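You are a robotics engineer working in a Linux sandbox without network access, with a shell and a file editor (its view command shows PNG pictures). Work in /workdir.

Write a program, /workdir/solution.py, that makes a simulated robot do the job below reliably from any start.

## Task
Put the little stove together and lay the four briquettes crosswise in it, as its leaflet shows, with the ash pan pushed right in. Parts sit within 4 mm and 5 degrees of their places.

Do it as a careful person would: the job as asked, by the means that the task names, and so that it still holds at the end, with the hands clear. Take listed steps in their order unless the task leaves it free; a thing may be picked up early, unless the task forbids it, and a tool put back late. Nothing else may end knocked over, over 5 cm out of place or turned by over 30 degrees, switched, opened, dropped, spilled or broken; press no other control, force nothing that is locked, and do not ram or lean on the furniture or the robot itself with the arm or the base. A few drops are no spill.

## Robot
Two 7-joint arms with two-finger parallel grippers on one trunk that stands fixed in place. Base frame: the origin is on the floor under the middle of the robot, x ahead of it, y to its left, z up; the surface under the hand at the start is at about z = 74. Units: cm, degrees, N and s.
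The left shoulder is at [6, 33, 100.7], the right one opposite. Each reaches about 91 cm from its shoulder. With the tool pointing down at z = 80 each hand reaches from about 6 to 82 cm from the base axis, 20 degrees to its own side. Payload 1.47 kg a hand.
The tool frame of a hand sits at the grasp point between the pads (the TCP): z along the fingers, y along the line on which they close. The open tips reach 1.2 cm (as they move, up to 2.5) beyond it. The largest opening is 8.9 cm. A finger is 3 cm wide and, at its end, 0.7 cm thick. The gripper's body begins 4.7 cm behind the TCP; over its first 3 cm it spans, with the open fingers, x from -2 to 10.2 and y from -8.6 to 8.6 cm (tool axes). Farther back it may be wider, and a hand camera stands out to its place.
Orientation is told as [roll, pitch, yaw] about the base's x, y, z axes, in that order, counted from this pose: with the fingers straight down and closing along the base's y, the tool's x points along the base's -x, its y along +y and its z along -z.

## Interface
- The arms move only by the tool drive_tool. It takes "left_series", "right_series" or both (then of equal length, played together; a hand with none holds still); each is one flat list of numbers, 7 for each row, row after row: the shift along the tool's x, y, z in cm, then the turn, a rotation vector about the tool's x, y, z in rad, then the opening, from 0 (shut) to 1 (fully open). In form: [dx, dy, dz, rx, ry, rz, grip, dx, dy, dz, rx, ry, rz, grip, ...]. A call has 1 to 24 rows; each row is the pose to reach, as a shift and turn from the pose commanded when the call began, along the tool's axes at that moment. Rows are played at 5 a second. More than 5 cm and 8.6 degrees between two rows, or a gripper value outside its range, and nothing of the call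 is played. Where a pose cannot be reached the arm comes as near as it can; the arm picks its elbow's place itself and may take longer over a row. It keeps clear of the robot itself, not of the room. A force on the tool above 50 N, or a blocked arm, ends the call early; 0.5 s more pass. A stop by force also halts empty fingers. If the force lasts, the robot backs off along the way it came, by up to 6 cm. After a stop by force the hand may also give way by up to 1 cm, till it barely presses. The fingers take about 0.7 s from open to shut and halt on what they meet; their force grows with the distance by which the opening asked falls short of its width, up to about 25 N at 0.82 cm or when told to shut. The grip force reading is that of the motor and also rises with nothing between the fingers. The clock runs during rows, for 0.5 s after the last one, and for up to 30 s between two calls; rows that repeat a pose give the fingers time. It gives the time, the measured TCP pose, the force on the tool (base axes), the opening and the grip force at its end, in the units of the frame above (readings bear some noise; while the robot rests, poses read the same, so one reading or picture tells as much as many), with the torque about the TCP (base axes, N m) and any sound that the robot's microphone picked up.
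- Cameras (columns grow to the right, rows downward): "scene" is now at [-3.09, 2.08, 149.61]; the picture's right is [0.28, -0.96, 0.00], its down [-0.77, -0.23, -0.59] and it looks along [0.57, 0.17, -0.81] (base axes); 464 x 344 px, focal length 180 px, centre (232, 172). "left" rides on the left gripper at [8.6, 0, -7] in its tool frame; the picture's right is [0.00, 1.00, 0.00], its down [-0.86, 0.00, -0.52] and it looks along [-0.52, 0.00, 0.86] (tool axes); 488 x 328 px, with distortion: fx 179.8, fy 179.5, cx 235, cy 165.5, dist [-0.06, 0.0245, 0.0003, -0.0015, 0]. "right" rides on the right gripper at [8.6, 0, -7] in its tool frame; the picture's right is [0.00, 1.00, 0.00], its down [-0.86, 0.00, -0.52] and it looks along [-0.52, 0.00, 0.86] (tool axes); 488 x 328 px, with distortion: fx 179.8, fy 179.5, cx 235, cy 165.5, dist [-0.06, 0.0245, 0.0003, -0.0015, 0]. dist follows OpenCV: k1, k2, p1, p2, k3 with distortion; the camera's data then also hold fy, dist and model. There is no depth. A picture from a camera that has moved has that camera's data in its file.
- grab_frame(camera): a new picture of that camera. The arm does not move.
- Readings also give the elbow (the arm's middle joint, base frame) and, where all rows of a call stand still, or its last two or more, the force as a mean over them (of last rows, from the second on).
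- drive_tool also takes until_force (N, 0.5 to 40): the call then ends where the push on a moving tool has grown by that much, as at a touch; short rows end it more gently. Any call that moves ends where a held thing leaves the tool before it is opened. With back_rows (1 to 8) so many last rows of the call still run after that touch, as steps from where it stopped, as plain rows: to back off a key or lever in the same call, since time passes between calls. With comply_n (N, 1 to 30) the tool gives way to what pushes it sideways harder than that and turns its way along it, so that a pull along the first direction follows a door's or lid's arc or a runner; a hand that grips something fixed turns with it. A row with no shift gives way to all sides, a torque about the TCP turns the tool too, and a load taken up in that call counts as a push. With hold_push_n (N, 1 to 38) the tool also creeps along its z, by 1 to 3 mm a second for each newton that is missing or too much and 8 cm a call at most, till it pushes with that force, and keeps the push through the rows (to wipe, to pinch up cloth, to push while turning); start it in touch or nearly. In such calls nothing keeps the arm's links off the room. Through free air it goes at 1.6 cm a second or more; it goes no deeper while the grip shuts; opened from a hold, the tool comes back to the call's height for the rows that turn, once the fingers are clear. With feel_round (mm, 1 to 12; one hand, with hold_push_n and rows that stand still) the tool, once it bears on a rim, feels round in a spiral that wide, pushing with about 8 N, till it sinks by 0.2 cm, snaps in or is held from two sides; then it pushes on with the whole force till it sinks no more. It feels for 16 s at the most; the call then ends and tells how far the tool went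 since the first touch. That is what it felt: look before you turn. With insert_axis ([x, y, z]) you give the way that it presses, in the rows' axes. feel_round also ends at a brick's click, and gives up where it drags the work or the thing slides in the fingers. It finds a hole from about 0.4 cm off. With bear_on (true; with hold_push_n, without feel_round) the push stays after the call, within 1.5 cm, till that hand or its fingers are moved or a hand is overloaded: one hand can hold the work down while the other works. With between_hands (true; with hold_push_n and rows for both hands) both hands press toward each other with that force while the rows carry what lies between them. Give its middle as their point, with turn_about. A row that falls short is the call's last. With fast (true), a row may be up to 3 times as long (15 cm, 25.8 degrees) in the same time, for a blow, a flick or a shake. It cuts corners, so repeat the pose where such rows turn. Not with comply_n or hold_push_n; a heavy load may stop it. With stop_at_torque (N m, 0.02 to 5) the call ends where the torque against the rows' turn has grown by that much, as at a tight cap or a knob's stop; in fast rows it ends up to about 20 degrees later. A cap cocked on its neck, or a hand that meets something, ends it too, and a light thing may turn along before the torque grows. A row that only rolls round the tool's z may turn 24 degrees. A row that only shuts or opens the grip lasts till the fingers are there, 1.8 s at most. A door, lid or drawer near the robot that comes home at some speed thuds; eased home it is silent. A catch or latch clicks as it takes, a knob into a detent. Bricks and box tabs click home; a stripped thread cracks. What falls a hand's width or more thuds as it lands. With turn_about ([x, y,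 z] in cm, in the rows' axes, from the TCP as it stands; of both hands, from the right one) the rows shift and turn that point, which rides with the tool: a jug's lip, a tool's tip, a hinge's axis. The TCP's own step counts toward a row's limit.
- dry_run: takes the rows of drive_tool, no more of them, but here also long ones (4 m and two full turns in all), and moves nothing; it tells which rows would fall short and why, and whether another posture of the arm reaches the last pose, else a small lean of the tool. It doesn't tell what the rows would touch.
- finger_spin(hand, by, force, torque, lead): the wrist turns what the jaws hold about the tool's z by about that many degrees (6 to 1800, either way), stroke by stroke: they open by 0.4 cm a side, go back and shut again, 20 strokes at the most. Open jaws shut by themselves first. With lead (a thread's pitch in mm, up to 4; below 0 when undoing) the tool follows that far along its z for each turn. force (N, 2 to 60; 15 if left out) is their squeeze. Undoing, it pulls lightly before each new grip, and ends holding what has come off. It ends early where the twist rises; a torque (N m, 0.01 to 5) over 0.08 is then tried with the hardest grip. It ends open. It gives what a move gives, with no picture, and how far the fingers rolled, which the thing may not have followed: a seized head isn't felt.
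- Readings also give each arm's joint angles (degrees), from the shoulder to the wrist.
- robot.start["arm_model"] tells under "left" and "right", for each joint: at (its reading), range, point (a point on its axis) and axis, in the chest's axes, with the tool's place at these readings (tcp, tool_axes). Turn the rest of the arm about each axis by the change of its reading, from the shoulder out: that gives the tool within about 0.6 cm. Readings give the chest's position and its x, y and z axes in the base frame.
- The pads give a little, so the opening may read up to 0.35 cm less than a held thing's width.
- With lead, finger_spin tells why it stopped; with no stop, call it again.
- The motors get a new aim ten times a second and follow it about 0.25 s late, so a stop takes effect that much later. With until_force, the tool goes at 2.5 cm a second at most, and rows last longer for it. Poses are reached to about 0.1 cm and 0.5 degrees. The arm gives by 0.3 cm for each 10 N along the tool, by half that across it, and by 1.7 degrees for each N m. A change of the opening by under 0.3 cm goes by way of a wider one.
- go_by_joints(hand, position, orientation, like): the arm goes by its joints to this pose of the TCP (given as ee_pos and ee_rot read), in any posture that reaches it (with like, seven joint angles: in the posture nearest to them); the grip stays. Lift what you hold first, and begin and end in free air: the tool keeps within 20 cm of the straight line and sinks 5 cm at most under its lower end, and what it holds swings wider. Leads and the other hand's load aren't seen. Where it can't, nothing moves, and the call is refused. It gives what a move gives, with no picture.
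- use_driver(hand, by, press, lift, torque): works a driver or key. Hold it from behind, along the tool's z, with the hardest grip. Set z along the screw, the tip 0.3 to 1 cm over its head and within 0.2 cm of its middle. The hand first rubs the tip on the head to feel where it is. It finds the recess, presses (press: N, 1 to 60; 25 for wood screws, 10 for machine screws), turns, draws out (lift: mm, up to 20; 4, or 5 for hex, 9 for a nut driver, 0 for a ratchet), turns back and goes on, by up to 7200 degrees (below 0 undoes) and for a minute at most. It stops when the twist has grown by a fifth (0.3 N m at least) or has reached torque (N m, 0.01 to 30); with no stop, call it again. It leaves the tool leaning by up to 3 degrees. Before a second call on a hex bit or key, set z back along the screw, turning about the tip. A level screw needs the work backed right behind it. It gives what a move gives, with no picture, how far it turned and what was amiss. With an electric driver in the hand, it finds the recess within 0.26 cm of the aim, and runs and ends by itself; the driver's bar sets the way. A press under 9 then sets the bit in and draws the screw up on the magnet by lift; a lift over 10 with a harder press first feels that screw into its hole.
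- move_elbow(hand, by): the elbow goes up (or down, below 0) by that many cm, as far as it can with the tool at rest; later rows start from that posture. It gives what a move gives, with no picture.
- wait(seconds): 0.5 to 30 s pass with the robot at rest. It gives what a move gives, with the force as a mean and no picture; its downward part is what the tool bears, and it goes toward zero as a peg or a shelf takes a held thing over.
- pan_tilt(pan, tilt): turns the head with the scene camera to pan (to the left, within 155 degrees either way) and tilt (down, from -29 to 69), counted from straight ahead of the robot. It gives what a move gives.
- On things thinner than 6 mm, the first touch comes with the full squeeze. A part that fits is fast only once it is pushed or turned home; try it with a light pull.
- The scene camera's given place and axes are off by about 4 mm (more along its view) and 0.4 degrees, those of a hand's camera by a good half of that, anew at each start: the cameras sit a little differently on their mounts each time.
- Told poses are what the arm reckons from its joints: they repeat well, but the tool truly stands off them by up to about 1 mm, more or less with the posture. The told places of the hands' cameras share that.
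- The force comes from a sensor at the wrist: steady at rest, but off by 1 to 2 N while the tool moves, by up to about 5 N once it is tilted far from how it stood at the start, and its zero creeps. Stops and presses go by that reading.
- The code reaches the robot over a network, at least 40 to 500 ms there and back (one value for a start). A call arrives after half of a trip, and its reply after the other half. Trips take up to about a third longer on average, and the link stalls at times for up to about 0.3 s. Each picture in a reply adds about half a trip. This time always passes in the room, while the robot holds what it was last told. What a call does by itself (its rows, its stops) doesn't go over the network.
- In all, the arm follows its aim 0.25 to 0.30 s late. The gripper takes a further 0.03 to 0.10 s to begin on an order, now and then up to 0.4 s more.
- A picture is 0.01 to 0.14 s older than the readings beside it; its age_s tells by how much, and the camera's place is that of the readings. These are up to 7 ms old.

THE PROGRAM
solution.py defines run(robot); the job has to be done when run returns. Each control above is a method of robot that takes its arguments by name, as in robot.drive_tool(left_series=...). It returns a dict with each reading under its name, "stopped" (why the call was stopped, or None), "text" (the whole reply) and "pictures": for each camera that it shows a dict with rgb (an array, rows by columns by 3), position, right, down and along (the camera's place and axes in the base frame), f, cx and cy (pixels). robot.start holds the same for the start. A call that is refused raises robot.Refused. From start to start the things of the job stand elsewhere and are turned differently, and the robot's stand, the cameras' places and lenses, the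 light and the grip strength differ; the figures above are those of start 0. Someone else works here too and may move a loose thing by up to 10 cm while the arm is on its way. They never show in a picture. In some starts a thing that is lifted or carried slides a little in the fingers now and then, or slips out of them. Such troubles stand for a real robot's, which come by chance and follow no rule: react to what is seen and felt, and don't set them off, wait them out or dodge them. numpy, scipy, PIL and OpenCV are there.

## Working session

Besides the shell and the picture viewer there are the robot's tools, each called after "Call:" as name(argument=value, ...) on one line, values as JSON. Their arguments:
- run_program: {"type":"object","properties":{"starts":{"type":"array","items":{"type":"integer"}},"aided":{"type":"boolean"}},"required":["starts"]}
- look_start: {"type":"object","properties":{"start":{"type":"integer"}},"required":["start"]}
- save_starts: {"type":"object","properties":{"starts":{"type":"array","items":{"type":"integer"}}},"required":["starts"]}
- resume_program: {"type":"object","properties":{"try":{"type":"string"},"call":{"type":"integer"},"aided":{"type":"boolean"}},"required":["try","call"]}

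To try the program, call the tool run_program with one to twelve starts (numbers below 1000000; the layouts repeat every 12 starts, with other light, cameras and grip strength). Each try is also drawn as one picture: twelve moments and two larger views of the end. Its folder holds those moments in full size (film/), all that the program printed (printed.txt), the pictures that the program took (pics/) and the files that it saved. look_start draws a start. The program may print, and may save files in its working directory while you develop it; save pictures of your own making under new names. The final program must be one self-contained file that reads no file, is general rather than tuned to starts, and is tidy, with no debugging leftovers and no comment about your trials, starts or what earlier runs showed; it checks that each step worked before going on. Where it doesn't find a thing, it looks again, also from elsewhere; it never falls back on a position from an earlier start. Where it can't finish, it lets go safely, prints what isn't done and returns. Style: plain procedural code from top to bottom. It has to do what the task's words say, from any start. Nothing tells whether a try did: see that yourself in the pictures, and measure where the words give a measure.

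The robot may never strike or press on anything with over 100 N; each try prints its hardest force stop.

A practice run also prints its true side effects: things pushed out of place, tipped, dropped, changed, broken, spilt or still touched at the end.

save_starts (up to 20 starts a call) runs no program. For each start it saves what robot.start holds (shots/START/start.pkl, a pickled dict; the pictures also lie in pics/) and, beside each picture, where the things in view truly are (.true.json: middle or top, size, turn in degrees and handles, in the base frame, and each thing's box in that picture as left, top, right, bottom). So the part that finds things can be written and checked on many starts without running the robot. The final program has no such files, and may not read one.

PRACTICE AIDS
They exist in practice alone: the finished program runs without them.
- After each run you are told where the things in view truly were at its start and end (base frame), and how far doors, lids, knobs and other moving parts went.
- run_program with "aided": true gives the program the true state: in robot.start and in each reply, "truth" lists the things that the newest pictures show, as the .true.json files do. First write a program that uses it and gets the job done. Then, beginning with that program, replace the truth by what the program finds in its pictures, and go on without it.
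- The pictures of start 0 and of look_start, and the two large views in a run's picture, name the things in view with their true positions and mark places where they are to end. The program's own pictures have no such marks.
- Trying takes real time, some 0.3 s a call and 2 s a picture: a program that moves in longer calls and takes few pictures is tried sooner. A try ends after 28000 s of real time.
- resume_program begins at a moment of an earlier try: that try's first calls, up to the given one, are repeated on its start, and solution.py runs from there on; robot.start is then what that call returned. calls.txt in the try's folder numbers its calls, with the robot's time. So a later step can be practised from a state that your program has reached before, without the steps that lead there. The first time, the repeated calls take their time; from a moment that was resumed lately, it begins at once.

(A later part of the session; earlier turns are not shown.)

```bash
cd /workdir && cat src/c_vision.py
```

```text
# ---------------------------------------------------------------- pictures

CAMERA = pose((8.56, 0, -7.03), (0, -31.15, 0)) @ pose(turn=(0, 0, 90))   # in the tool's frame

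# kind: its colour, the heights at which its outline is sought, and how true its shape is
LOOKS = {"frame": ("blue", (0.5, 4.9, 13.5), 0.03), "pan": ("steel", (1.5,), 0.04), "grate": ("dark", (0.6,), 0.03),
         "briquette": ("dark", (1.75,), 0.12), "pot rest": ("dark", (0.9,), 0.03),
         "narrow tile": ("beige", (8.5,), 0.06), "wide tile": ("red", (8.5,), 0.06)}


def ramp(x, zero, one):
    return np.clip((x - zero) / (one - zero), 0, 1)


def camera(view):
    return view["told"] @ state["mount"][view["hand"]]


def pixels(view, points):
    """Projects points given in the camera's frame."""
    depth = np.maximum(points[..., 2], 0.3)
    x, y = points[..., 0] / depth, points[..., 1] / depth
    fx, fy, cx, cy, k1, k2, p1, p2, k3 = view["lens"]
    r = np.minimum(x * x + y * y, 4)
    s = 1 + r * (k1 + r * (k2 + r * k3))
    return np.stack([fx * (x * s + 2 * p1 * x * y + p2 * (r + 2 * x * x)) + cx,
                     fy * (y * s + p1 * (r + 2 * y * y) + 2 * p2 * x * y) + cy], -1)


def sample(image, uv, method=cv2.INTER_LINEAR):
    """Reads an image at a list or a grid of pixels; it is 0 outside."""
    if uv.ndim == 2:
        return sample(image, uv[:, None], method)[:, 0]
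    return cv2.remap(image, np.clip(uv, -9, 9999).astype(np.float32), None, method)


def seen_at(view, image, points):
    return sample(image, pixels(view, placed(inv(camera(view)), points)))


def uncovered(view, things):
    """A mask of the pixels that show none of the things' boxes."""
    mask = np.ones(view["image"].shape[:2], np.uint8)
    for boxes, T in things:
        for piece in boxes:
            points = placed(inv(camera(view)) @ T, skin(piece[None], 3))
            points = points[points[:, 2] > np.maximum(0.3 * norm(points[:, :2], axis=1), 1)]
            if len(points):
                cv2.fillConvexPoly(mask, cv2.convexHull(np.rint(pixels(view, points)).astype(np.int32)), 0)
    return cv2.erode(mask, np.ones((5, 5)), borderValue=0).astype(np.float32)


def view_of(hand, picture, width):
    """A picture with its camera's told pose and lens, and a mask of what the fingers leave clear."""
    told = pose(picture["position"])
    told[:3, :3] = Rotation.from_matrix(np.array([picture["right"], picture["down"], picture["along"]]).T).as_matrix()
    view = {"hand": hand, "told": told, "image": cv2.GaussianBlur(picture["rgb"].astype(np.float32), (0, 0), 0.5),
            "lens": (picture["f"], picture.get("fy", picture["f"]), picture["cx"], picture["cy"],
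                     *picture.get("dist", np.zeros(5)))}
    view["clear"] = uncovered(view, [(hand_boxes(width)[:-2], told @ inv(CAMERA))])
    return view


def snapshot(hand):
    return state["robot"].grab_frame(camera=hand)["pictures"][hand]


def look(hand):
    """Takes a picture. The camera's place in it is also a fine reading of the tool's pose."""
    view = view_of(hand, snapshot(hand), opening(hand))
    note_tool(hand, view["told"] @ inv(CAMERA), 0.4)
    return view


def log_colour(view):
    return np.log(cv2.GaussianBlur(view["image"], (0, 0), 0.6) + 4)


def learn_wood(hand, views):
    """Takes the bench's colour in this camera as the measure for all other colours."""
    bench = np.array([(x, y, TABLE) for x in range(35, 75) for y in range(-30, 30)], float)
    tones = np.concatenate([seen_at(view, log_colour(view), bench)[seen_at(view, view["clear"], bench) > 0.9]
                            for view in views])
    state["wood"][hand] = np.median(tones[tones[:, 0] - tones[:, 2] > 0.2], axis=0)


def colour(view, name):
    """For each pixel, how well it matches a named colour, from 0 to 1."""
    if "wood" not in view:
        r, g, b = np.moveaxis(log_colour(view) - state["wood"][view["hand"]], 2, 0)
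        warm, green, light = r - b, g - (r + b) / 2, (r + g + b) / 3
        blue = ramp(warm, -0.75, -1.05)
        grey = ramp(warm + 0.35 * np.minimum(light + 0.3, 0), -0.2, -0.45) * ramp(green, 0.03, 0)
        grey *= ramp(warm, -1.25, -0.95)
        red = ramp(green, -0.08, -0.16) * ramp(warm, 0, 0.2)
        view.update(blue=blue, dark=grey * ramp(light, 0.1, -0.1), steel=np.maximum(grey * ramp(light, -0.5, 0), red),
                    beige=ramp(green, -0.01, 0.02) * ramp(green - 0.2 * warm, 0.03, 0.06) * ramp(light, -1.5, 0.6),
                    red=red * ramp(light, -2, 0), wood=ramp(abs(warm), 0.18, 0.08) * ramp(abs(green), 0.05, 0.025))
    return view[name]


# ---------------------------------------------------------------- fitting a shape to pictures

def in_sight(view, points, others):
    """Which points lie in the picture, hidden neither by the hand nor by other things."""
    seen = seen_at(view, view["clear"], points) > 0.9
    for boxes, T in others:
        seen[seen] = ~hides(boxes, placed(inv(T), camera(view)[:3, 3]), placed(inv(T), points[seen]))
    return seen


def visible_edges(kind, T, view, others):
    """Edge points that the view shows, their directions, and on which sides the part lies."""
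    to_camera = inv(camera(view)) @ T
    eye = inv(to_camera)[:3, 3]
    if kind == "briquette":
        hull = cv2.convexHull(pixels(view, placed(to_camera, BRIQUETTE_SKIN)).astype(np.float32), returnPoints=False)
        corners = BRIQUETTE_SKIN[hull[:, 0]]
        runs = [(a + (b - a) * (i + 0.5) / n, unit(b - a)) for a, b in zip(corners, np.roll(corners, -1, 0))
                for n in [int(norm(b - a) / 0.3) + 1] for i in range(n)]
        points, directions = np.moveaxis(np.array(runs), 1, 0)
    else:
        points, directions = edges(kind)
        every = slice(None, None, 2 if norm(eye) > 30 and len(points) > 1000 else 1)
        points, directions = points[every], directions[every]
    keep = in_sight(view, placed(T, points), others)
    keep &= norm(np.cross(directions, unit(points - eye)), axis=1) > 0.3
    points, directions = points[keep], directions[keep]
    across = unit(np.cross(directions, points - eye))
    margin = 0.6 if kind == "briquette" else 0.15
    sides = np.array([hides(SHAPES[kind], eye, eye + 3 * (points + s * margin * across - eye)) for s in (1, -1)]).T
    if kind == "briquette":
        inward = (across * ((0, 0, 1.75) - points)).sum(1)
        sides = np.array([inward > 0, inward <= 0]).T
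    return points, directions, sides


def edge_evidence(kind, T, view, others, about, span, play):
    """Across each visible edge: the picture's contrast, and how the edge moves with part and camera."""
    points, directions, sides = visible_edges(kind, T, view, others)
    if len(points) < 5:
        return None
    to_camera = inv(camera(view)) @ T
    q = placed(to_camera, points)
    uv = pixels(view, q)
    along = unit(pixels(view, placed(to_camera, points + 0.01 * directions)) - uv)
    normal = along[:, ::-1] * (1, -1)
    rate = np.stack([((pixels(view, q + 0.01 * e) - uv) * normal).sum(1) / 0.01 for e in np.eye(3)], 1)
    to_about = inv(about) @ camera(view)
    push = rate @ to_about[:3, :3].T
    J = np.zeros((len(q), 18))
    J[:, :6] = np.c_[push, np.radians(np.cross(placed(to_about, q), push))]
    J[:, 6 + 6 * HANDS.index(view["hand"]):][:, :6] = -np.c_[rate, np.radians(np.cross(q, rate))]

    line = uv[:, None] + np.arange(-span - 2, span + 2.1, 0.5)[:, None] * normal[:, None]
    tones = sum(sample(view["image"], line + s * along[:, None], cv2.INTER_CUBIC) for s in (-1, 0, 1)) / 3
    contrast = norm(tones[:, 5:-3] - tones[:, 3:-5], axis=2) * sample(view["clear"], line[:, 4:-4])
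    own = ramp(sample(colour(view, LOOKS[kind][0]), line), 0, 0.5)
    inside, outside = (np.maximum(own[:, 8:] * s[:, :1], own[:, :-8] * s[:, 1:]) for s in (sides, ~sides))
    own = inside * (1 - 0.7 * outside * (LOOKS[kind][0] != "dark"))

    offsets = uv[:, None] - uv
    apart = abs((offsets * normal[:, None]).sum(2))
    crowded = ((apart > 0.4) & (apart < 2.6) & (norm(offsets, axis=2) < 4.5) & (abs(normal @ normal.T) > 0.8)).any(1)
    error = np.hypot(0.3, max(LOOKS[kind][2], play) * norm(rate, axis=1)) * np.where(crowded, 3, 1)
    in_line = ((apart < 2) & (abs(normal @ normal.T) > 0.95)).sum(1)
    return J, contrast, 0.3 + 0.7 * own, error, 4 / (5 + in_line), ~sides.all(1)


SCATTER = np.vstack([np.zeros(6), np.random.default_rng(0).normal(size=(4000, 6))])


def best_twist(J, strength, spread, span):
    """Of many twists within the spread, the one that puts most edges on contrast."""
    few = slice(None, None, len(J) // 500 + 1)
    J, strength = J[few, :6], strength[few]
    best, rows = np.zeros(6), np.arange(len(J))
    for scale in (1, 0.3, 0.1):
        blur = max(0.1 * scale * np.median(norm(J * spread, axis=1)), 0.5)
        soft = cv2.GaussianBlur(strength.astype(np.float32), (0, 1), 2 * blur)
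        twists = best + SCATTER * spread * scale
        at = np.clip(np.rint(2 * (twists @ J.T + span)).astype(int), 0, 4 * span)
        best = twists[np.argmax(soft[rows, at].mean(1) * (1 - 0.01 * ((twists / spread) ** 2).sum(1)))]
    return best


def fit(kind, T, views, spread, others=(), about=None, riders=(), calibrate=False):
    """Fits a part's pose to the pictures, and with calibrate also the cameras' mounts.

    spread is how far the pose may be off, along and about the axes of about (or its own).
    others may hide the part; riders are kinds and poses on the part that move with it.
    Returns the pose and the share of its outline that the pictures bear out.
    """
    about, pieces = T if about is None else about, [(kind, np.eye(4)), *riders]
    spread = np.concatenate([spread, np.tile(np.repeat([0.2, 0.4], 3), 2) * (1 if calibrate else 1e-4)])
    total, share = np.zeros(18), 0.0
    for span in (36, 8, 4):
        hiding = [*others, *[(solid(name), T @ seat) for name, seat in pieces]]
        evidence = [e for name, seat in pieces for view in views
                    if (e := edge_evidence(name, T @ seat, view, hiding, about, span, 0.12 * (name != kind)))]
        if not evidence:
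            return T, 0.0
        J, contrast, own, error, worth, outline = (np.concatenate(column) for column in zip(*evidence))
        twist = np.zeros(18)
        if span > 8:
            strength = np.minimum(contrast, 25) * own * (worth / error)[:, None] ** 0.5
            twist[:6] = best_twist(J, strength, spread[:6], span)
        else:
            left, middle, right = contrast[:, :-2], contrast[:, 1:-1], contrast[:, 2:]
            peaks = ((middle >= left) & (middle > right)) * np.sqrt(middle) * own[:, 1:-1]
            bend = np.minimum(left + right - 2 * middle, -1e-3)
            places = np.arange(0.5 - span, span - 0.4, 0.5) + 0.25 * (left - right) / bend
            rows = np.arange(len(J))
            for loose in np.array([1, 0.6, 0.3, 0.1]) * span / 4:
                width = np.minimum(error, 1.5) + loose
                nearness = np.exp(-0.5 * ((places - (J @ twist)[:, None]) / (2 * width[:, None])) ** 2)
                pick = np.argmax(peaks * nearness, 1)
                offset = places[rows, pick]
                firm = ramp(middle[rows, pick], 3, 14) * own[rows, pick + 1] * (peaks[rows, pick] > 0)
                for _ in range(3):
                    weight = worth * firm / error ** 2 / (1 + ((offset - J @ twist) / width) ** 2) ** 2
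                    twist = np.linalg.solve((J.T * weight) @ J + np.diag(spread ** -2.0),
                                            (J.T * weight) @ offset - total / spread ** 2)
            borne = (abs(offset - J @ twist) < 0.3 + 1.2 * np.minimum(error, 1.5)) * ramp(firm, 0.1, 0.5)
            counts = np.where(outline, 1, 0.4)
            share = borne @ counts / (counts.sum() + 8)
        total += twist
        step = about @ pose(twist[:3], twist[3:6]) @ inv(about)
        T, about = step @ T, step @ about
        for hand, change in zip(HANDS, twist[6:].reshape(2, 6) * calibrate):
            state["mount"][hand] = state["mount"][hand] @ pose(change[:3], change[3:])
    return T, share


def on_table(shift, turn, height=0.05):
    """The spread of a pose that can only slide and turn on a level surface."""
    return np.array([shift, shift, height, 0.1, 0.1, turn])


# ---------------------------------------------------------------- finding parts

CELL = 0.4
BENCH = np.stack(np.meshgrid(np.arange(18, 94, CELL), np.arange(-66, 70, CELL), indexing="ij"), -1)


def bench_points(height):
    return np.dstack([BENCH, np.full(BENCH.shape[:2], TABLE + height)])


def seen_from_above(name, views, masks, height):
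    """For each bench cell, how well the pictures agree on the colour at that height."""
    points = bench_points(height)
    total, weights = 0, 1e-9
    for view, mask in zip(views, masks):
        rays = camera(view)[:3, 3] - points
        weight = seen_at(view, mask, points) * (np.maximum(rays[..., 2], 0) / norm(rays, axis=2)) ** 4
        total = total + weight * np.log1p(8 * seen_at(view, colour(view, name), points))
        weights = weights + weight
    return (np.expm1(total / weights) / 8).astype(np.float32)


def map_bench(views):
    """Marks the cells on and close round the wooden bench; things farther off are no part of the job."""
    wood = seen_from_above("wood", views, [view["clear"] for view in views], 0) > 0.4
    labels = cv2.connectedComponents(cv2.morphologyEx(wood.astype(np.uint8), cv2.MORPH_OPEN, np.ones((5, 5))))[1]
    sizes = np.bincount(labels.ravel())[1:]
    if sizes.sum() < 5000:
        raise Trouble("the bench is not in sight")
    cells = BENCH[np.isin(labels, 1 + np.flatnonzero(sizes > 0.1 * sizes.max()))]
    state["bench"] = ((BENCH > cells.min(0) - 11) & (BENCH < cells.max(0) + 11)).all(2)


def candidates(kind, views, others, base, count):
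    """Scores and level poses at which the part's colour, seen from above, has the part's outline."""
    name, heights, _ = LOOKS[kind]
    masks = [view["clear"] * uncovered(view, others) for view in views]
    cells = np.stack(np.meshgrid(*[np.arange(-40, 41) * CELL] * 2, [0], indexing="ij"), -1).reshape(-1, 3)
    yaws = np.arange(0, 360 // len(flips(kind)), 4)
    scores, found = np.zeros((len(yaws), *BENCH.shape[:2])), []
    for height in heights:
        plan = seen_from_above(name, views, masks, base + height)
        flattened = SHAPES[kind][SHAPES[kind][:, 1, 2] > height - 1.4] * (1, 1, 0) + [(0, 0, -9), (0, 0, 9)]
        for score, yaw in zip(scores, yaws):
            outside = distance_to(flattened, placed(flat(0, 0, 0, -yaw), cells)).reshape(81, 81)
            inner, ring = ramp(outside, 0.2, -0.2), ramp(outside, -0.2, 0.2) * (outside < 1.1)
            score += cv2.filter2D(plan, -1, inner / inner.sum() - ring / ring.sum()) * state["bench"]
    for _ in range(count):
        k, i, j = np.unravel_index(scores.argmax(), scores.shape)
        if scores[k, i, j] < 0.1:
            break
        found.append((scores[k, i, j], flat(*BENCH[i, j], TABLE + base, yaws[k])))
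        scores[abs(wrap((yaws - yaws[k]) * 360 / (yaws[-1] + 4))) < 50, max(i - 6, 0):i + 7, max(j - 6, 0):j + 7] = 0
    return found


def footprint(kind, T):
    """Distance of each bench cell from the part, seen from above."""
    free = np.ones(BENCH.shape[:2], np.uint8)
    free[cells_of(placed(T, skin(SHAPES[kind], CELL)))] = 0
    return cv2.distanceTransform(free, cv2.DIST_L2, 5) * CELL


def things(*but):
    """Boxes and poses of all that is known, but for the named parts."""
    known = [(solid(p["kind"]), p["pose"]) for p in parts if all(p is not q for q in but)]
    return known + [(RACK_SLOT, T) for T in state["rack"]] + SHELF


def frame_pose():
    return parts[0]["pose"]


def open_steps():
    return [step for step in range(len(PLACES)) if all(p["step"] != step for p in parts)]


def set_frame(F):
    """Notes a new pose of the frame; what is built in goes along."""
    change = F @ inv(frame_pose())
    for part in parts:
        if part["built"]:
            part["pose"] = change @ part["pose"]


def fit_frame(F, views, spread, calibrate=False):
    """Fits the frame together with the tiles and rests that cover it."""
    built = [p for p in parts[1:] if p["built"]]
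    riders = [PLACES[p["step"]] for p in built if LAYERS[p["step"]] > 3]
    inside = [(solid(p["kind"]), F @ inv(frame_pose()) @ p["pose"]) for p in built if LAYERS[p["step"]] <= 3]
    return fit("frame", F, views, spread, things(*parts[:1], *built) + inside, None, riders, calibrate)


def find_frame(views):
    """Finds the frame. The first time, the two cameras' mounts are measured on it as well."""
    first, results = not parts, []
    if not first:
        F, share = fit_frame(frame_pose(), views, on_table(0.4, 2))
        if share > 0.72:
            set_frame(F)
            return True
    for score, F in candidates("frame", views, [], 0, 6):
        if first:
            state["mount"] = {hand: np.eye(4) for hand in HANDS}
        for spread in (on_table(0.6, 3), on_table(0.2, 1)):
            F, share = fit_frame(F, views, spread, first)
        results.append((0.5 * score + share, share, F, dict(state["mount"])))
    if not results or max(r[1] for r in results) < 0.6:
        return False
    _, _, F, state["mount"] = max(results, key=lambda r: r[0])
    if first:
        parts.append({"kind": "frame", "pose": F, "built": True, "step": None})
    set_frame(F)
    return True


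def missing_kinds():
    """A kind for each part that has not been found."""
    kinds = [kind for kind, _ in PLACES]
    for part in parts[1:]:
        kinds.remove(part["kind"])
    return kinds


@functools.cache
def core(kind):
    """Points a little way inside a part."""
    inset = np.minimum(0.25, 0.45 * np.diff(SHAPES[kind], axis=1)) * [[1], [-1]]
    return skin(SHAPES[kind] + inset, 1)


def roughness(T, views):
    """How uneven the pictures are where a briquette would lie; a true one is plain."""
    points, slopes = placed(T, skin(np.array(box((-3.8, 3.8), (-0.7, 0.7), (1.5, 2.6))), 0.3)), [[1]]
    for view in views:
        slope = norm(np.gradient(log_colour(view).mean(2)), axis=0)
        slopes.append(seen_at(view, slope, points)[in_sight(view, points, things())])
    return np.concatenate(slopes).mean()


def try_pose(kind, T, views, spread=(0.6, 0.6, 0.4, 3, 3, 5)):
    """Fits a part near any pose. Nothing bears it out where something known takes up that room."""
    for scale in (1, 0.3):
        T, share = fit(kind, T, views, scale * np.array(spread), things())
    if kind == "briquette":
        T = T @ pose((0, 0, 1.75), (-np.degrees(np.arctan2(T[2, 1], T[2, 2])), 0, 0)) @ pose((0, 0, -1.75))
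    shared = max(np.mean(distance_to(boxes, placed(inv(P) @ T, core(kind))) < -0.1) for boxes, P in things())
    false = shared > 0.1 or kind == "briquette" and share > 0.5 and roughness(T, views) > 0.06
    return share * (not false), T


def add_part(kind, T):
    parts.append({"kind": kind, "pose": T, "built": False, "step": None})


def find_on_bench(views):
    """Finds the parts that stand the right way up on the bench or in the rack."""
    slots, state["rack"] = state["rack"], []
    for kind in ("pan", "grate", "narrow tile", "wide tile", "pot rest", "briquette"):
        results, racked = [], "tile" in kind
        if kind in missing_kinds():
            for score, T in candidates(kind, views, things()[:1], 0.8 * racked, missing_kinds().count(kind) + 5):
                T, share = fit(kind, T, views, on_table(0.5, 3), things() + [(RACK_SLOT, T)] * racked)
                results.append((score + share, T))
        for value, T in sorted(results, key=lambda r: -r[0]):
            body = placed(T, skin(SHAPES[kind], 1))
            shared = np.mean([distance_to(boxes, placed(inv(P), body)) < 0.3 for boxes, P in things()], axis=1)
            if kind in missing_kinds() and value > 0.95 and shared.max() < 0.15:
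                add_part(kind, T)
                state["rack"] += [T] * racked
    if all(any(gap(T, slot)[0] < 1.5 for slot in slots) for T in state["rack"]):
        state["rack"] = slots


def still_lost(former):
    """Of the parts known before, one by one those that have not turned up again."""
    for part in former:
        same = [p for p in parts if p["kind"] == part["kind"] and gap(p["pose"], part["pose"])[0] < 1]
        if part["kind"] in missing_kinds() and not same:
            yield part


def find_again(part, views):
    """Looks for a part round the pose at which it was last known."""
    close_share, close = try_pose(part["kind"], part["pose"], views, (0.1, 0.25, 0.02, 0.1, 0.1, 1))
    share, T = try_pose(part["kind"], part["pose"], views)
    if close_share > max(share - 0.08, 0.55) or share > 0.6:
        add_part(part["kind"], close if close_share > share - 0.08 else T)


def unexplained(name, views, middle):
    """For each cell of the space round a spot, how well the pictures agree on a new thing of this colour."""
    alike = [(solid(p["kind"]), p["pose"]) for p in parts if LOOKS[p["kind"]][0] == name]
    space = np.stack(np.mgrid[-60:61, -60:61, 0:48], -1).reshape(121, -1, 3) * CELL + (*middle, TABLE)
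    total, count = 0, 1
    for view in views:
        marks = np.where(colour(view, name) > 0.3, uncovered(view, alike), -0.5 - 2 * uncovered(view, things()))
        seen = seen_at(view, np.dstack([marks * view["clear"], view["clear"]]), space)
        total, count = total + seen[..., 0], count + seen[..., 1]
    return (total / count).reshape(121, 121, 48)


def height_map():
    """For each bench cell, how high the known things stand there."""
    tops = np.zeros(BENCH.shape[:2], np.float32)
    for boxes, T in things()[:-len(SHELF)]:
        points = placed(T, skin(boxes, 0.3))
        np.maximum.at(tops, cells_of(points), points[:, 2] - TABLE)
    return cv2.erode(tops, np.ones((2, 2)))


def find_fallen(part, views):
    """Looks for a part in any pose, lying on other things, round the spot where it was lost."""
    kind, middle, rng = part["kind"], part["pose"][:2, 3], np.random.default_rng(len(views))
    volume, tops = unexplained(LOOKS[kind][0], views, middle), height_map()
    centre = core(kind).mean(0)
    body = rng.permutation(core(kind))[:200] - centre

    def settle(spots, turns):
        points = body @ turns.as_matrix().transpose(0, 2, 1) + np.pad(spots, ((0, 0), (0, 1)))[:, None]
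        heights = (at_cells(tops, points) - points[..., 2]).max(1) + 0.25
        points[..., 2] += heights[:, None]
        cells = np.clip(np.rint((points - (*middle, 0)) / CELL).astype(int) + (60, 60, 0), 0, (120, 120, 47))
        return volume[tuple(np.moveaxis(cells, 2, 0))].mean(1) - (turns.apply(UP)[:, 2] < 0.3), heights

    count, keep = 30000, 60
    tilts = rng.normal(size=(count, 3)) * (1, 1, 0) * rng.choice([3, 10, 20, 30], (count, 1))
    yaws = yaw_of(part["pose"]) + rng.normal(size=(count, 1)) * rng.choice([10, 40, 180], (count, 1))
    turns = Rotation.from_rotvec(yaws * UP, degrees=True) * Rotation.from_rotvec(tilts, degrees=True)
    spots = middle + rng.normal(size=(count, 2)) * rng.choice([2, 5, 9], (count, 1))
    best = np.argsort(-settle(spots, turns)[0])[:keep]
    for scale in np.geomspace(1, 0.08, 12):
        jitter = rng.normal(size=(keep, 120, 5)) * scale * (np.arange(120) > 0)[:, None]
        best, jitter = np.repeat(best, 120), jitter.reshape(-1, 5)
        spots, turns = spots[best] + 1.2 * jitter[:, :2], turns[best] * Rotation.from_rotvec(0.2 * jitter[:, 2:])
        scores, heights = settle(spots, turns)
        best = scores.reshape(keep, 120).argmax(1) + 120 * np.arange(keep)
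    guesses = []
    for i in best[np.argsort(-scores[best])]:
        T = pose((*spots[i], TABLE + heights[i]), turns[i].as_rotvec(degrees=True)) @ pose(-centre)
        known = [other @ flat(0, 0, 0, flip) for other in guesses for flip in flips(kind)]
        if len(guesses) < 8 and all(apart(kind, T, other) > 1.5 for other in known):
            guesses.append(T)
    share, T = max((try_pose(kind, T, views) for T in guesses), key=lambda result: result[0])
    if share > 0.55:
        add_part(kind, T)


def map_clutter(views):
    """For each bench cell, up to what height something unknown may stand there."""
    masks = [view["clear"] * uncovered(view, things()[:-len(SHELF)]) for view in views]
    taken = np.min([footprint(p["kind"], p["pose"]) for p in parts], axis=0) > 2
    taken &= BENCH[..., 0] < SHELF_EDGE - 0.5
    state["clutter"] = np.zeros(BENCH.shape[:2])
    for height in np.arange(0, 17, 2.0):
        points = bench_points(height)
        seen = np.array([seen_at(view, mask, points) > 0.9 for view, mask in zip(views, masks)])
        wood = np.array([seen_at(view, colour(view, "wood"), points) > 0.5 for view in views])
        taken &= (seen & wood).sum(0) < 0.4 * seen.sum(0)
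        state["clutter"][cv2.morphologyEx(taken.astype(np.uint8), cv2.MORPH_OPEN, np.ones((2, 2))) > 0] = height + 1


def cells_of(points):
    cells = np.clip(np.rint((points[..., :2] - BENCH[0, 0]) / CELL).astype(int), 0, np.array(BENCH.shape[:2]) - 1)
    return cells[..., 0], cells[..., 1]


def at_cells(grid, points):
    """Reads a map of the bench at level positions."""
    return grid[cells_of(points)]
```

```bash
cd /workdir && cat src/d_motion.py src/e_plan.py
```

```text
# ---------------------------------------------------------------- arms

SHOULDER = {"left": np.array([6.0, 33.0, 100.7]), "right": np.array([6.0, -33.0, 100.7])}
SIDE = {"left": 1, "right": -1}


def call(control, **arguments):
    """Uses a control of the robot and keeps its reading."""
    try:
        state["reading"] = getattr(state["robot"], control)(**arguments)
    except state["robot"].Refused as refusal:
        raise Trouble(f"the robot refused a move: {refusal}") from None
    return state["reading"]


def read_tool(hand):
    T = pose(state["reading"][hand + "_ee_pos"])
    T[:3, :3] = Rotation.from_euler("xyz", state["reading"][hand + "_ee_rot"], degrees=True).as_matrix()
    return T @ DOWN


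def note_tool(hand, T, trust):
    """Notes where a tool is; a held part goes along.

    The arm rounds its aim, so the aim is tracked apart and follows a close reading only by trust.
    """
    aim = state["aim"][hand]
    distance, angle = gap(aim, T)
    trust = 1 if distance > 0.25 or angle > 0.8 else trust
    state["aim"][hand] = aim @ pose(trust * (inv(aim) @ T)[:3, 3], trust * turn_of(inv(aim) @ T))
    state["tool"][hand] = T
    if hand in state["held"]:
        state["held"][hand]["pose"] = T @ inv(state["held"][hand]["grip"])


def tool_pose(hand):
    return state["tool"][hand]


def opening(hand):
    return state["reading"][hand + "_opening"]


def upward_force(hand):
    return state["reading"][hand + "_wrist_force"][2]


def bearing(hand, point):
    out = point - SHOULDER[hand]
    return np.degrees(np.arctan2(out[1], out[0]))


def lean_and_yaw(T):
    """Splits a tool's orientation into a yaw followed by a lean about a level axis."""
    axis = np.cross(-UP, T[:3, 2])
    lean = unit(axis) * np.degrees(np.arctan2(norm(axis), -T[2, 2]))
    return lean, yaw_of(pose(turn=-lean) @ T @ DOWN)


def posture(hand, T):
    """With the elbow up: the cm that the arm could still stretch, and the roll of its last joint."""
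    out = T[:3, 3] - 24.7 * T[:3, 2] - SHOULDER[hand]
    along = unit(out - T[:3, 2] * (out @ T[:3, 2]))
    return 64.9 - norm(out - 7.6 * along), np.degrees(np.arctan2(along @ T[:3, 1], along @ T[:3, 0]))


def in_reach(hand, T):
    """The pose, leant toward the shoulder as far as the arm needs it."""
    axis = unit(np.cross(T[:3, 3] - SHOULDER[hand], UP))
    for lean in range(0, 50, 2):
        leant = pose(T[:3, 3], lean * axis) @ pose(-T[:3, 3]) @ T
        if posture(hand, leant)[0] > 1.5:
            break
    return leant


def rows_between(hand, A, B, roll, step):
    """Poses from A to B; the tool turns the way round that the last joint allows."""
    (lean_a, yaw_a), (lean_b, yaw_b) = lean_and_yaw(A), lean_and_yaw(B)
    turn = wrap(yaw_b - yaw_a)
    roll += turn - bearing(hand, B[:3, 3]) + bearing(hand, A[:3, 3])
    extra = -360 * np.sign(roll) * (abs(roll) > 180 and abs(turn) > 15)
    degrees = abs(turn + extra) + norm(lean_b - lean_a)
    count = int(np.ceil(max(norm(B[:3, 3] - A[:3, 3]) / step, degrees / min(8.0, 2.5 * step + 1), 1)))
    rows = [pose(A[:3, 3] + s * (B[:3, 3] - A[:3, 3]), lean_a + s * (lean_b - lean_a))
            @ flat(0, 0, 0, yaw_a + s * (turn + extra)) @ DOWN for s in np.arange(1, count + 1) / count]
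    return rows, roll + extra


def move(hand, *poses, step=4.0, width=None, **options):
    """Drives the tool through the poses. Returns why it was stopped, or None."""
    if width is not None:
        state["grip"][hand] = float(np.clip(width / FULL_OPENING, 0, 1))
    rows, at = [], state["aim"][hand]
    roll = SIDE[hand] * state["reading"][hand + "_joint angles"][6]
    for T in poses:
        more, roll = rows_between(hand, at, T, roll, step)
        rows, at = rows + more, T
    for chunk in np.array_split(np.array(rows), int(np.ceil(len(rows) / 24))):
        series = [[*R[:3, 3], *np.radians(turn_of(R)), state["grip"][hand]] for R in inv(state["aim"][hand]) @ chunk]
        stopped = call("drive_tool", **{hand + "_series": np.ravel(series).tolist()}, **options)["stopped"]
        state["aim"][hand] = chunk[-1]
        note_tool(hand, read_tool(hand), 1 if stopped else 0.1)
        if hand in state["held"] and opening(hand) < state["held"][hand]["hold"].width - 0.45:
            lost = state["held"].pop(hand)
            set_grip(hand, lost["hold"].wide)
            raise Trouble(f"the {lost['kind']} slipped out of the fingers")
        if stopped:
            return stopped
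    return None


def set_grip(hand, width):
    state["grip"][hand] = float(np.clip(width / FULL_OPENING, 0, 1))
    call("drive_tool", **{hand + "_series": [0, 0, 0, 0, 0, 0, state["grip"][hand]] * 3})


# ---------------------------------------------------------------- choosing grasps

# A way to hold a part: where the fingertips close on it and at what yaw, its width there, the opening to come
# with, how far the tool may lean along the fingers' faces and across them, and a cost for a second choice.
Hold = collections.namedtuple("Hold", "site yaw width wide lean across cost")
HOLDS = {"pan": [Hold((-2.9, 0, 0.35), 0, 1.5, 4.0, 10, 3, 0)],
         "grate": [Hold((0, 0, 0.7), 0, 0.7, 3.0, 10, 3, 0)],
         "briquette": [Hold((0, 0, 1.25), 0, 3.5, 4.7, 30, 16, 0)],
         "narrow tile": [Hold((0, 0, 5.7), 0, 1.2, 2.4, 20, 7, 0)],
         "wide tile": [Hold((0, 0, 6.2), 0, 1.2, 2.4, 20, 7, 0)],
         "pot rest": [Hold((0, 2.9, 0.2), 90, 7.4, 8.8, 15, 2, 0), Hold((0, 0, 0.15), 0, 1.8, 3.6, 15, 4, 20)]}
OVERHEAD = 17.5   # height over the bench at which things are carried
PAN_RUN = 14.2    # how far in front of its place the pan starts
TOUCH, FAR = 100, 1000   # the costs of a grasp at which the hand touches something, or is out of reach


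def raised(T, height):
    return pose((0, 0, height)) @ T


@functools.cache
def hand_skin(width):
    return skin(hand_boxes(width), 0.7)


def strain(hand, T):
    """A cost for being near the end of the arm's reach or of the wrist's roll."""
    spare, roll = posture(hand, T)
    return 2 * max(2.5 - spare, 0) ** 2 + FAR * (spare < 0.3) + (max(abs(roll) - 130, 0) / 8) ** 2 + abs(roll) / 300


def crowding(T, width, others):
    """A cost for the hand coming close to things."""
    points = placed(T, hand_skin(width))
    cost = min(np.sum(points[:, 2] - TABLE < at_cells(state["clutter"], points)) / 8, 40)
    for boxes, P in others:
        local = placed(inv(P), points)
        near = local[((local > boxes[:, 0].min(0) - 1) & (local < boxes[:, 1].max(0) + 1)).all(1)]
        if len(near):
            distance = distance_to(boxes, near).min()
            cost += 8 * max(1 - distance, 0) ** 2 + TOUCH * (distance < 0.03)
    return cost


def way_in(kind, goal, built):
    """The part's poses from over its goal down to it."""
    start = goal @ pose((-PAN_RUN, 0, 0)) if kind == "pan" and built else goal
    top = TABLE + OVERHEAD - goal[2, 3]
    return [raised(start, height) for height in np.linspace(top, 0, 6)] + [goal]


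def best_goal(hand, part, hold, grip, goal, built):
    """Of the ways round in which the part may lie at its goal, the one that suits this grip best."""
    options, others = [], things(part)
    for flip in flips(part["kind"]):
        tools = [T @ grip for T in way_in(part["kind"], goal @ flat(0, 0, 0, flip), built)]
        cost = max(strain(hand, T) for T in tools[1:])
        if cost < FAR:
            cost += max(crowding(T, hold.width + 0.6, others) for T in tools[2:])
        options.append((cost, flip))
    return min(options)


def backed_off(T, distance):
    """The tool's pose, drawn back upward in the plane of its fingers."""
    return pose(distance * unit(UP - T[:3, 1] * T[2, 1])) @ T


def grasps(kind, built):
    """The ways to take a part: a cost, the hold, and the tool's pose on it before and after the fingers shut.

    A briquette that is to be built in is held more squarely, to keep the hand off the one beside it.
    """
    round_part = kind == "briquette"
    for hold, flip, slide in itertools.product(HOLDS[kind], (0, 180), (0, -2, 2) if round_part else (0,)):
        pivot = flat(*((0, 0, 1.75) if round_part else hold.site), hold.yaw)
        for lean in np.arange(-hold.lean, hold.lean + 1, 5.0):
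            along = slide + np.clip(-0.04 * lean, -0.8, 0.8)
            back = tip_reach(hold.width) + 1.5 * np.tan(np.radians(abs(lean)))
            square = flat(*hold.site, hold.yaw + flip) @ pose((along, 0, 0), (0, lean, 0)) @ DOWN @ pose((0, 0, -back))
            for across in np.linspace(-0.5, 0.5, 5) if round_part and built else np.linspace(-1, 1, 9):
                pick = pivot @ pose(turn=(across * hold.across, 0, 0)) @ inv(pivot) @ square
                cost = hold.cost + 6 * (lean / hold.lean) ** 2 + 6 * abs(across) + abs(slide)
                yield cost, hold, pick, pick if round_part else square


def best_grasp(part, goal, built):
    """Cost, hand, hold and the two tool poses of the grasp that best brings the part to the goal."""
    others, options = things(part), []
    for hand, (cost, hold, pick, grip) in itertools.product(HANDS, grasps(part["kind"], built)):
        tools = [backed_off(part["pose"] @ pick, distance) for distance in (0, 2, 4.5)]
        options.append((cost + strain(hand, tools[2]), hand, hold, pick, grip, tools))
    best, placing = (np.inf,), {}
    for cost, hand, hold, pick, grip, tools in sorted(options, key=lambda option: option[0]):
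        if cost > min(best[0], FAR):
            break
        cost += max(crowding(T, hold.wide, others) for T in tools)
        if cost < best[0]:
            if (hand, id(grip)) not in placing:
                placing[hand, id(grip)] = best_goal(hand, part, hold, grip, goal, built)[0]
            best = min(best, (cost + placing[hand, id(grip)], hand, hold, pick, grip), key=lambda option: option[0])
    return best


# ---------------------------------------------------------------- choosing where the frame stands

# Level poses are pairs of complex numbers here: a position and a heading.
POSTS = np.array([7.3 + 6.5j, -7.3 + 6.5j, 7.3 - 6.5j, -7.3 - 6.5j])
REACH = {"pan": 68, "grate": 67, "briquette": 69, "narrow tile": 66, "wide tile": 66, "pot rest": 68}
TRAIL = 14.5   # drawn by a post, the frame follows like a trailer of this length
FIXED = 1 << 20


def level(T):
    return complex(*T[:2, 3]), complex(*T[:2, 0])


def lifted(position, heading):
    return flat(position.real, position.imag, TABLE, np.degrees(np.angle(heading)))


def at_level(grid, points):
    return at_cells(grid, np.stack([points.real, points.imag], -1))


def drawn(position, heading, post, pull):
    """The frame's pose after a post has been drawn by a straight pull."""
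    angle = np.angle(heading * post / pull)
    turned = heading * np.exp(1j * (2 * np.arctan(np.tan(angle / 2) * np.exp(-abs(pull) / TRAIL)) - angle))
    return position + pull + (heading - turned) * post, turned


def frame_outline():
    corners = np.array([8.6 + 7.8j, 8.6 - 7.8j, 6.2 - 7.8j, 6.2 - 11.3j, 0.8 - 11.3j, 0.8 - 12.8j])
    corners = np.concatenate([corners, -corners[::-1].conj()])
    return np.concatenate([np.linspace(a, b, int(abs(b - a) / 1.2) + 1, endpoint=False)
                           for a, b in zip(corners, np.roll(corners, -1))])


def pan_corridor():
    return np.array([x + 1j * y for x in np.linspace(-6.6, 6.6, 11) for y in np.arange(-11.3, -28, -1.2)
                     if y > -23 or abs(x) < 3])


def beyond_reach(position, heading, places):
    """By how many cm the worst of these places lies too far for the hands that can fetch its part."""
    worst = np.zeros(np.shape(position))
    for kind, seat in places:
        spots = np.array([-10.7j, -(10.7 + PAN_RUN) * 1j] if kind == "pan" else [level(seat)[0]])
        spots = np.asarray(position)[..., None] + np.asarray(heading)[..., None] * spots
        for part in (p for p in parts if p["kind"] == kind and not p["built"]):
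            far = {hand: norm((part["pose"][:3, 3] - SHOULDER[hand])[:2]) for hand in HANDS}
            over = [np.maximum(abs(spots - complex(*SHOULDER[hand][:2])) - REACH[kind], 26 - spots.real).max(-1)
                    for hand in HANDS if far[hand] <= max(min(far.values()), 66)]
            worst = np.maximum(worst, np.min(over, axis=0))
    return worst


def obstacle_map():
    """For each bench cell, one bit for each loose part that lies there, and FIXED for the rest."""
    position, heading = level(frame_pose())
    bits = np.where((cv2.dilate(state["clutter"], np.ones((5, 5))) > 0) | (BENCH[..., 0] > SHELF_EDGE), FIXED, 0)
    room = np.full(bits.shape, 9.0)
    for i, part in enumerate(parts):
        if not part["built"]:
            distance = footprint(part["kind"], part["pose"])
            margin = np.clip(at_level(distance, position + heading * frame_outline()).min() - 0.45, 0, 0.9)
            bits |= np.where(distance <= margin, FIXED if "tile" in part["kind"] else 1 << i, 0)
            room = np.minimum(room, distance) if part["kind"] != "pan" else room
    for T in state["rack"]:
        bits |= np.where(footprint("narrow tile", T) <= 0.9, FIXED, 0)
    return bits, room


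def in_pans_way(bits, position, heading):
    pans = sum(1 << i for i, part in enumerate(parts) if part["kind"] == "pan")
    corridor = np.asarray(position)[..., None] + np.asarray(heading)[..., None] * pan_corridor()
    return np.bitwise_or.reduce(at_level(bits, corridor), axis=-1) & ~pans


def plan_frame(needed, later):
    """Up to three pulls that bring the places within reach, and the parts that lie in the way."""
    bits, room = obstacle_map()
    outline, farthest = frame_outline(), max(frame_pose()[0, 3], 60) + 1
    lengths, ways = np.arange(1.5, 25, 1.5), np.exp(1j * np.radians(np.arange(0, 360, 15)))
    shoulders = np.array([complex(*SHOULDER[hand][:2]) for hand in HANDS])

    def judge(position, heading, hit, effort):
        if needed[0][0] == "pan":
            hit = hit | in_pans_way(bits, position, heading)
        space = at_level(room, position[:, None] + heading[:, None] * outline).min(1)
        now, then = (beyond_reach(position, heading, places) for places in (needed, later))
        return (effort + 25 * sum((hit >> i) & 1 for i in range(len(parts))) + 1000 * (hit >= FIXED)
                + 30 * now + np.minimum(3 * then, 15) + 2.5 * np.maximum(5 - space, 0)), hit

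    position, heading = level(frame_pose())
    cost, hit = judge(np.array([position]), np.array([heading]), np.array([0]), 0.0)
    best, beam = (cost[0], hit[0], []), [(position, heading, 0, 0.0, [])]
    for _ in range(3):
        grown = []
        for (position, heading, swept, effort, pulls), post in itertools.product(beam, POSTS):
            pull = ways[abs(np.angle(heading * post / ways)) < np.radians(115), None] * lengths
            to, turned = drawn(position, heading, post, pull)
            touched = np.bitwise_or.reduce(at_level(bits, to[..., None] + turned[..., None] * outline), axis=2)
            touched = np.bitwise_or.accumulate(touched, axis=1) | swept
            hitch = position + heading * post
            far = np.maximum(abs((hitch + pull)[..., None] - shoulders), abs(hitch - shoulders)).min(2)
            keep = (touched < FIXED) & (far < 67) & (to.real < farthest) & (abs(pull) > 2)
            if keep.any():
                pull, to, turned, touched = pull[keep], to[keep], turned[keep], touched[keep]
                spent = effort + 7 + 0.3 * abs(pull)
                cost, hit = judge(to, turned, touched, spent)
                grown += [(cost[i], hit[i], (to[i], turned[i], touched[i], spent[i], pulls + [(post, pull[i])]))
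                          for i in np.argsort(cost)[:40:2]]
        grown.sort(key=lambda option: option[0])
        if grown and grown[0][0] < best[0]:
            best = (*grown[0][:2], grown[0][2][4])
        beam = [option[2] for option in grown[:80:2]]
    if best[1] >= FIXED:
        raise Trouble("there is no room to slide the pan in")
    return best[2], [part for i, part in enumerate(parts) if best[1] >> i & 1]


def free_spots(part, pulls=()):
    """Poses to put a part aside, clear of all else and of where the frame is going; the best first."""
    if "tile" in part["kind"]:
        return [T for T in state["rack"] if all(p is part or gap(T, p["pose"])[0] > 1.5 for p in parts)]
    position, heading = level(frame_pose())
    used = [position + heading * frame_outline()]
    for post, pull in pulls:
        way = drawn(position, heading, post, pull * np.linspace(0.1, 1, 10))
        used += [p + h * frame_outline() for p, h in zip(*way)]
        position, heading = drawn(position, heading, post, pull)
    used = np.concatenate(used + [position + heading * pan_corridor()] * (0 in open_steps()))
    room = cv2.distanceTransform((state["clutter"] == 0).astype(np.uint8), cv2.DIST_L2, 5) * CELL
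    room = np.min([room] + [footprint(p["kind"], p["pose"]) for p in parts if p is not part], axis=0)
    body, options = skin(SHAPES[part["kind"]], 1.5), []
    now, facing = level(part["pose"])
    for x, y, turn in itertools.product(range(30, 68, 2), range(-44, 45, 2), (0, 45, 90, 135)):
        T = lifted(complex(x, y), facing * np.exp(1j * np.radians(turn)))
        points = placed(T, body)
        space = at_cells(room, points).min()
        if space > 1.5 and points[:, 0].min() > 26:
            space = min(space, abs((points[::4, 0] + 1j * points[::4, 1])[:, None] - used[::2]).min() - 1)
            options.append((6 * max(6 - space, 0) + 100 * (space < 1) + 0.5 * abs(complex(x, y) - now) + turn / 45, T))
    return [T for _, T in sorted(options, key=lambda option: option[0])[:400]]
```

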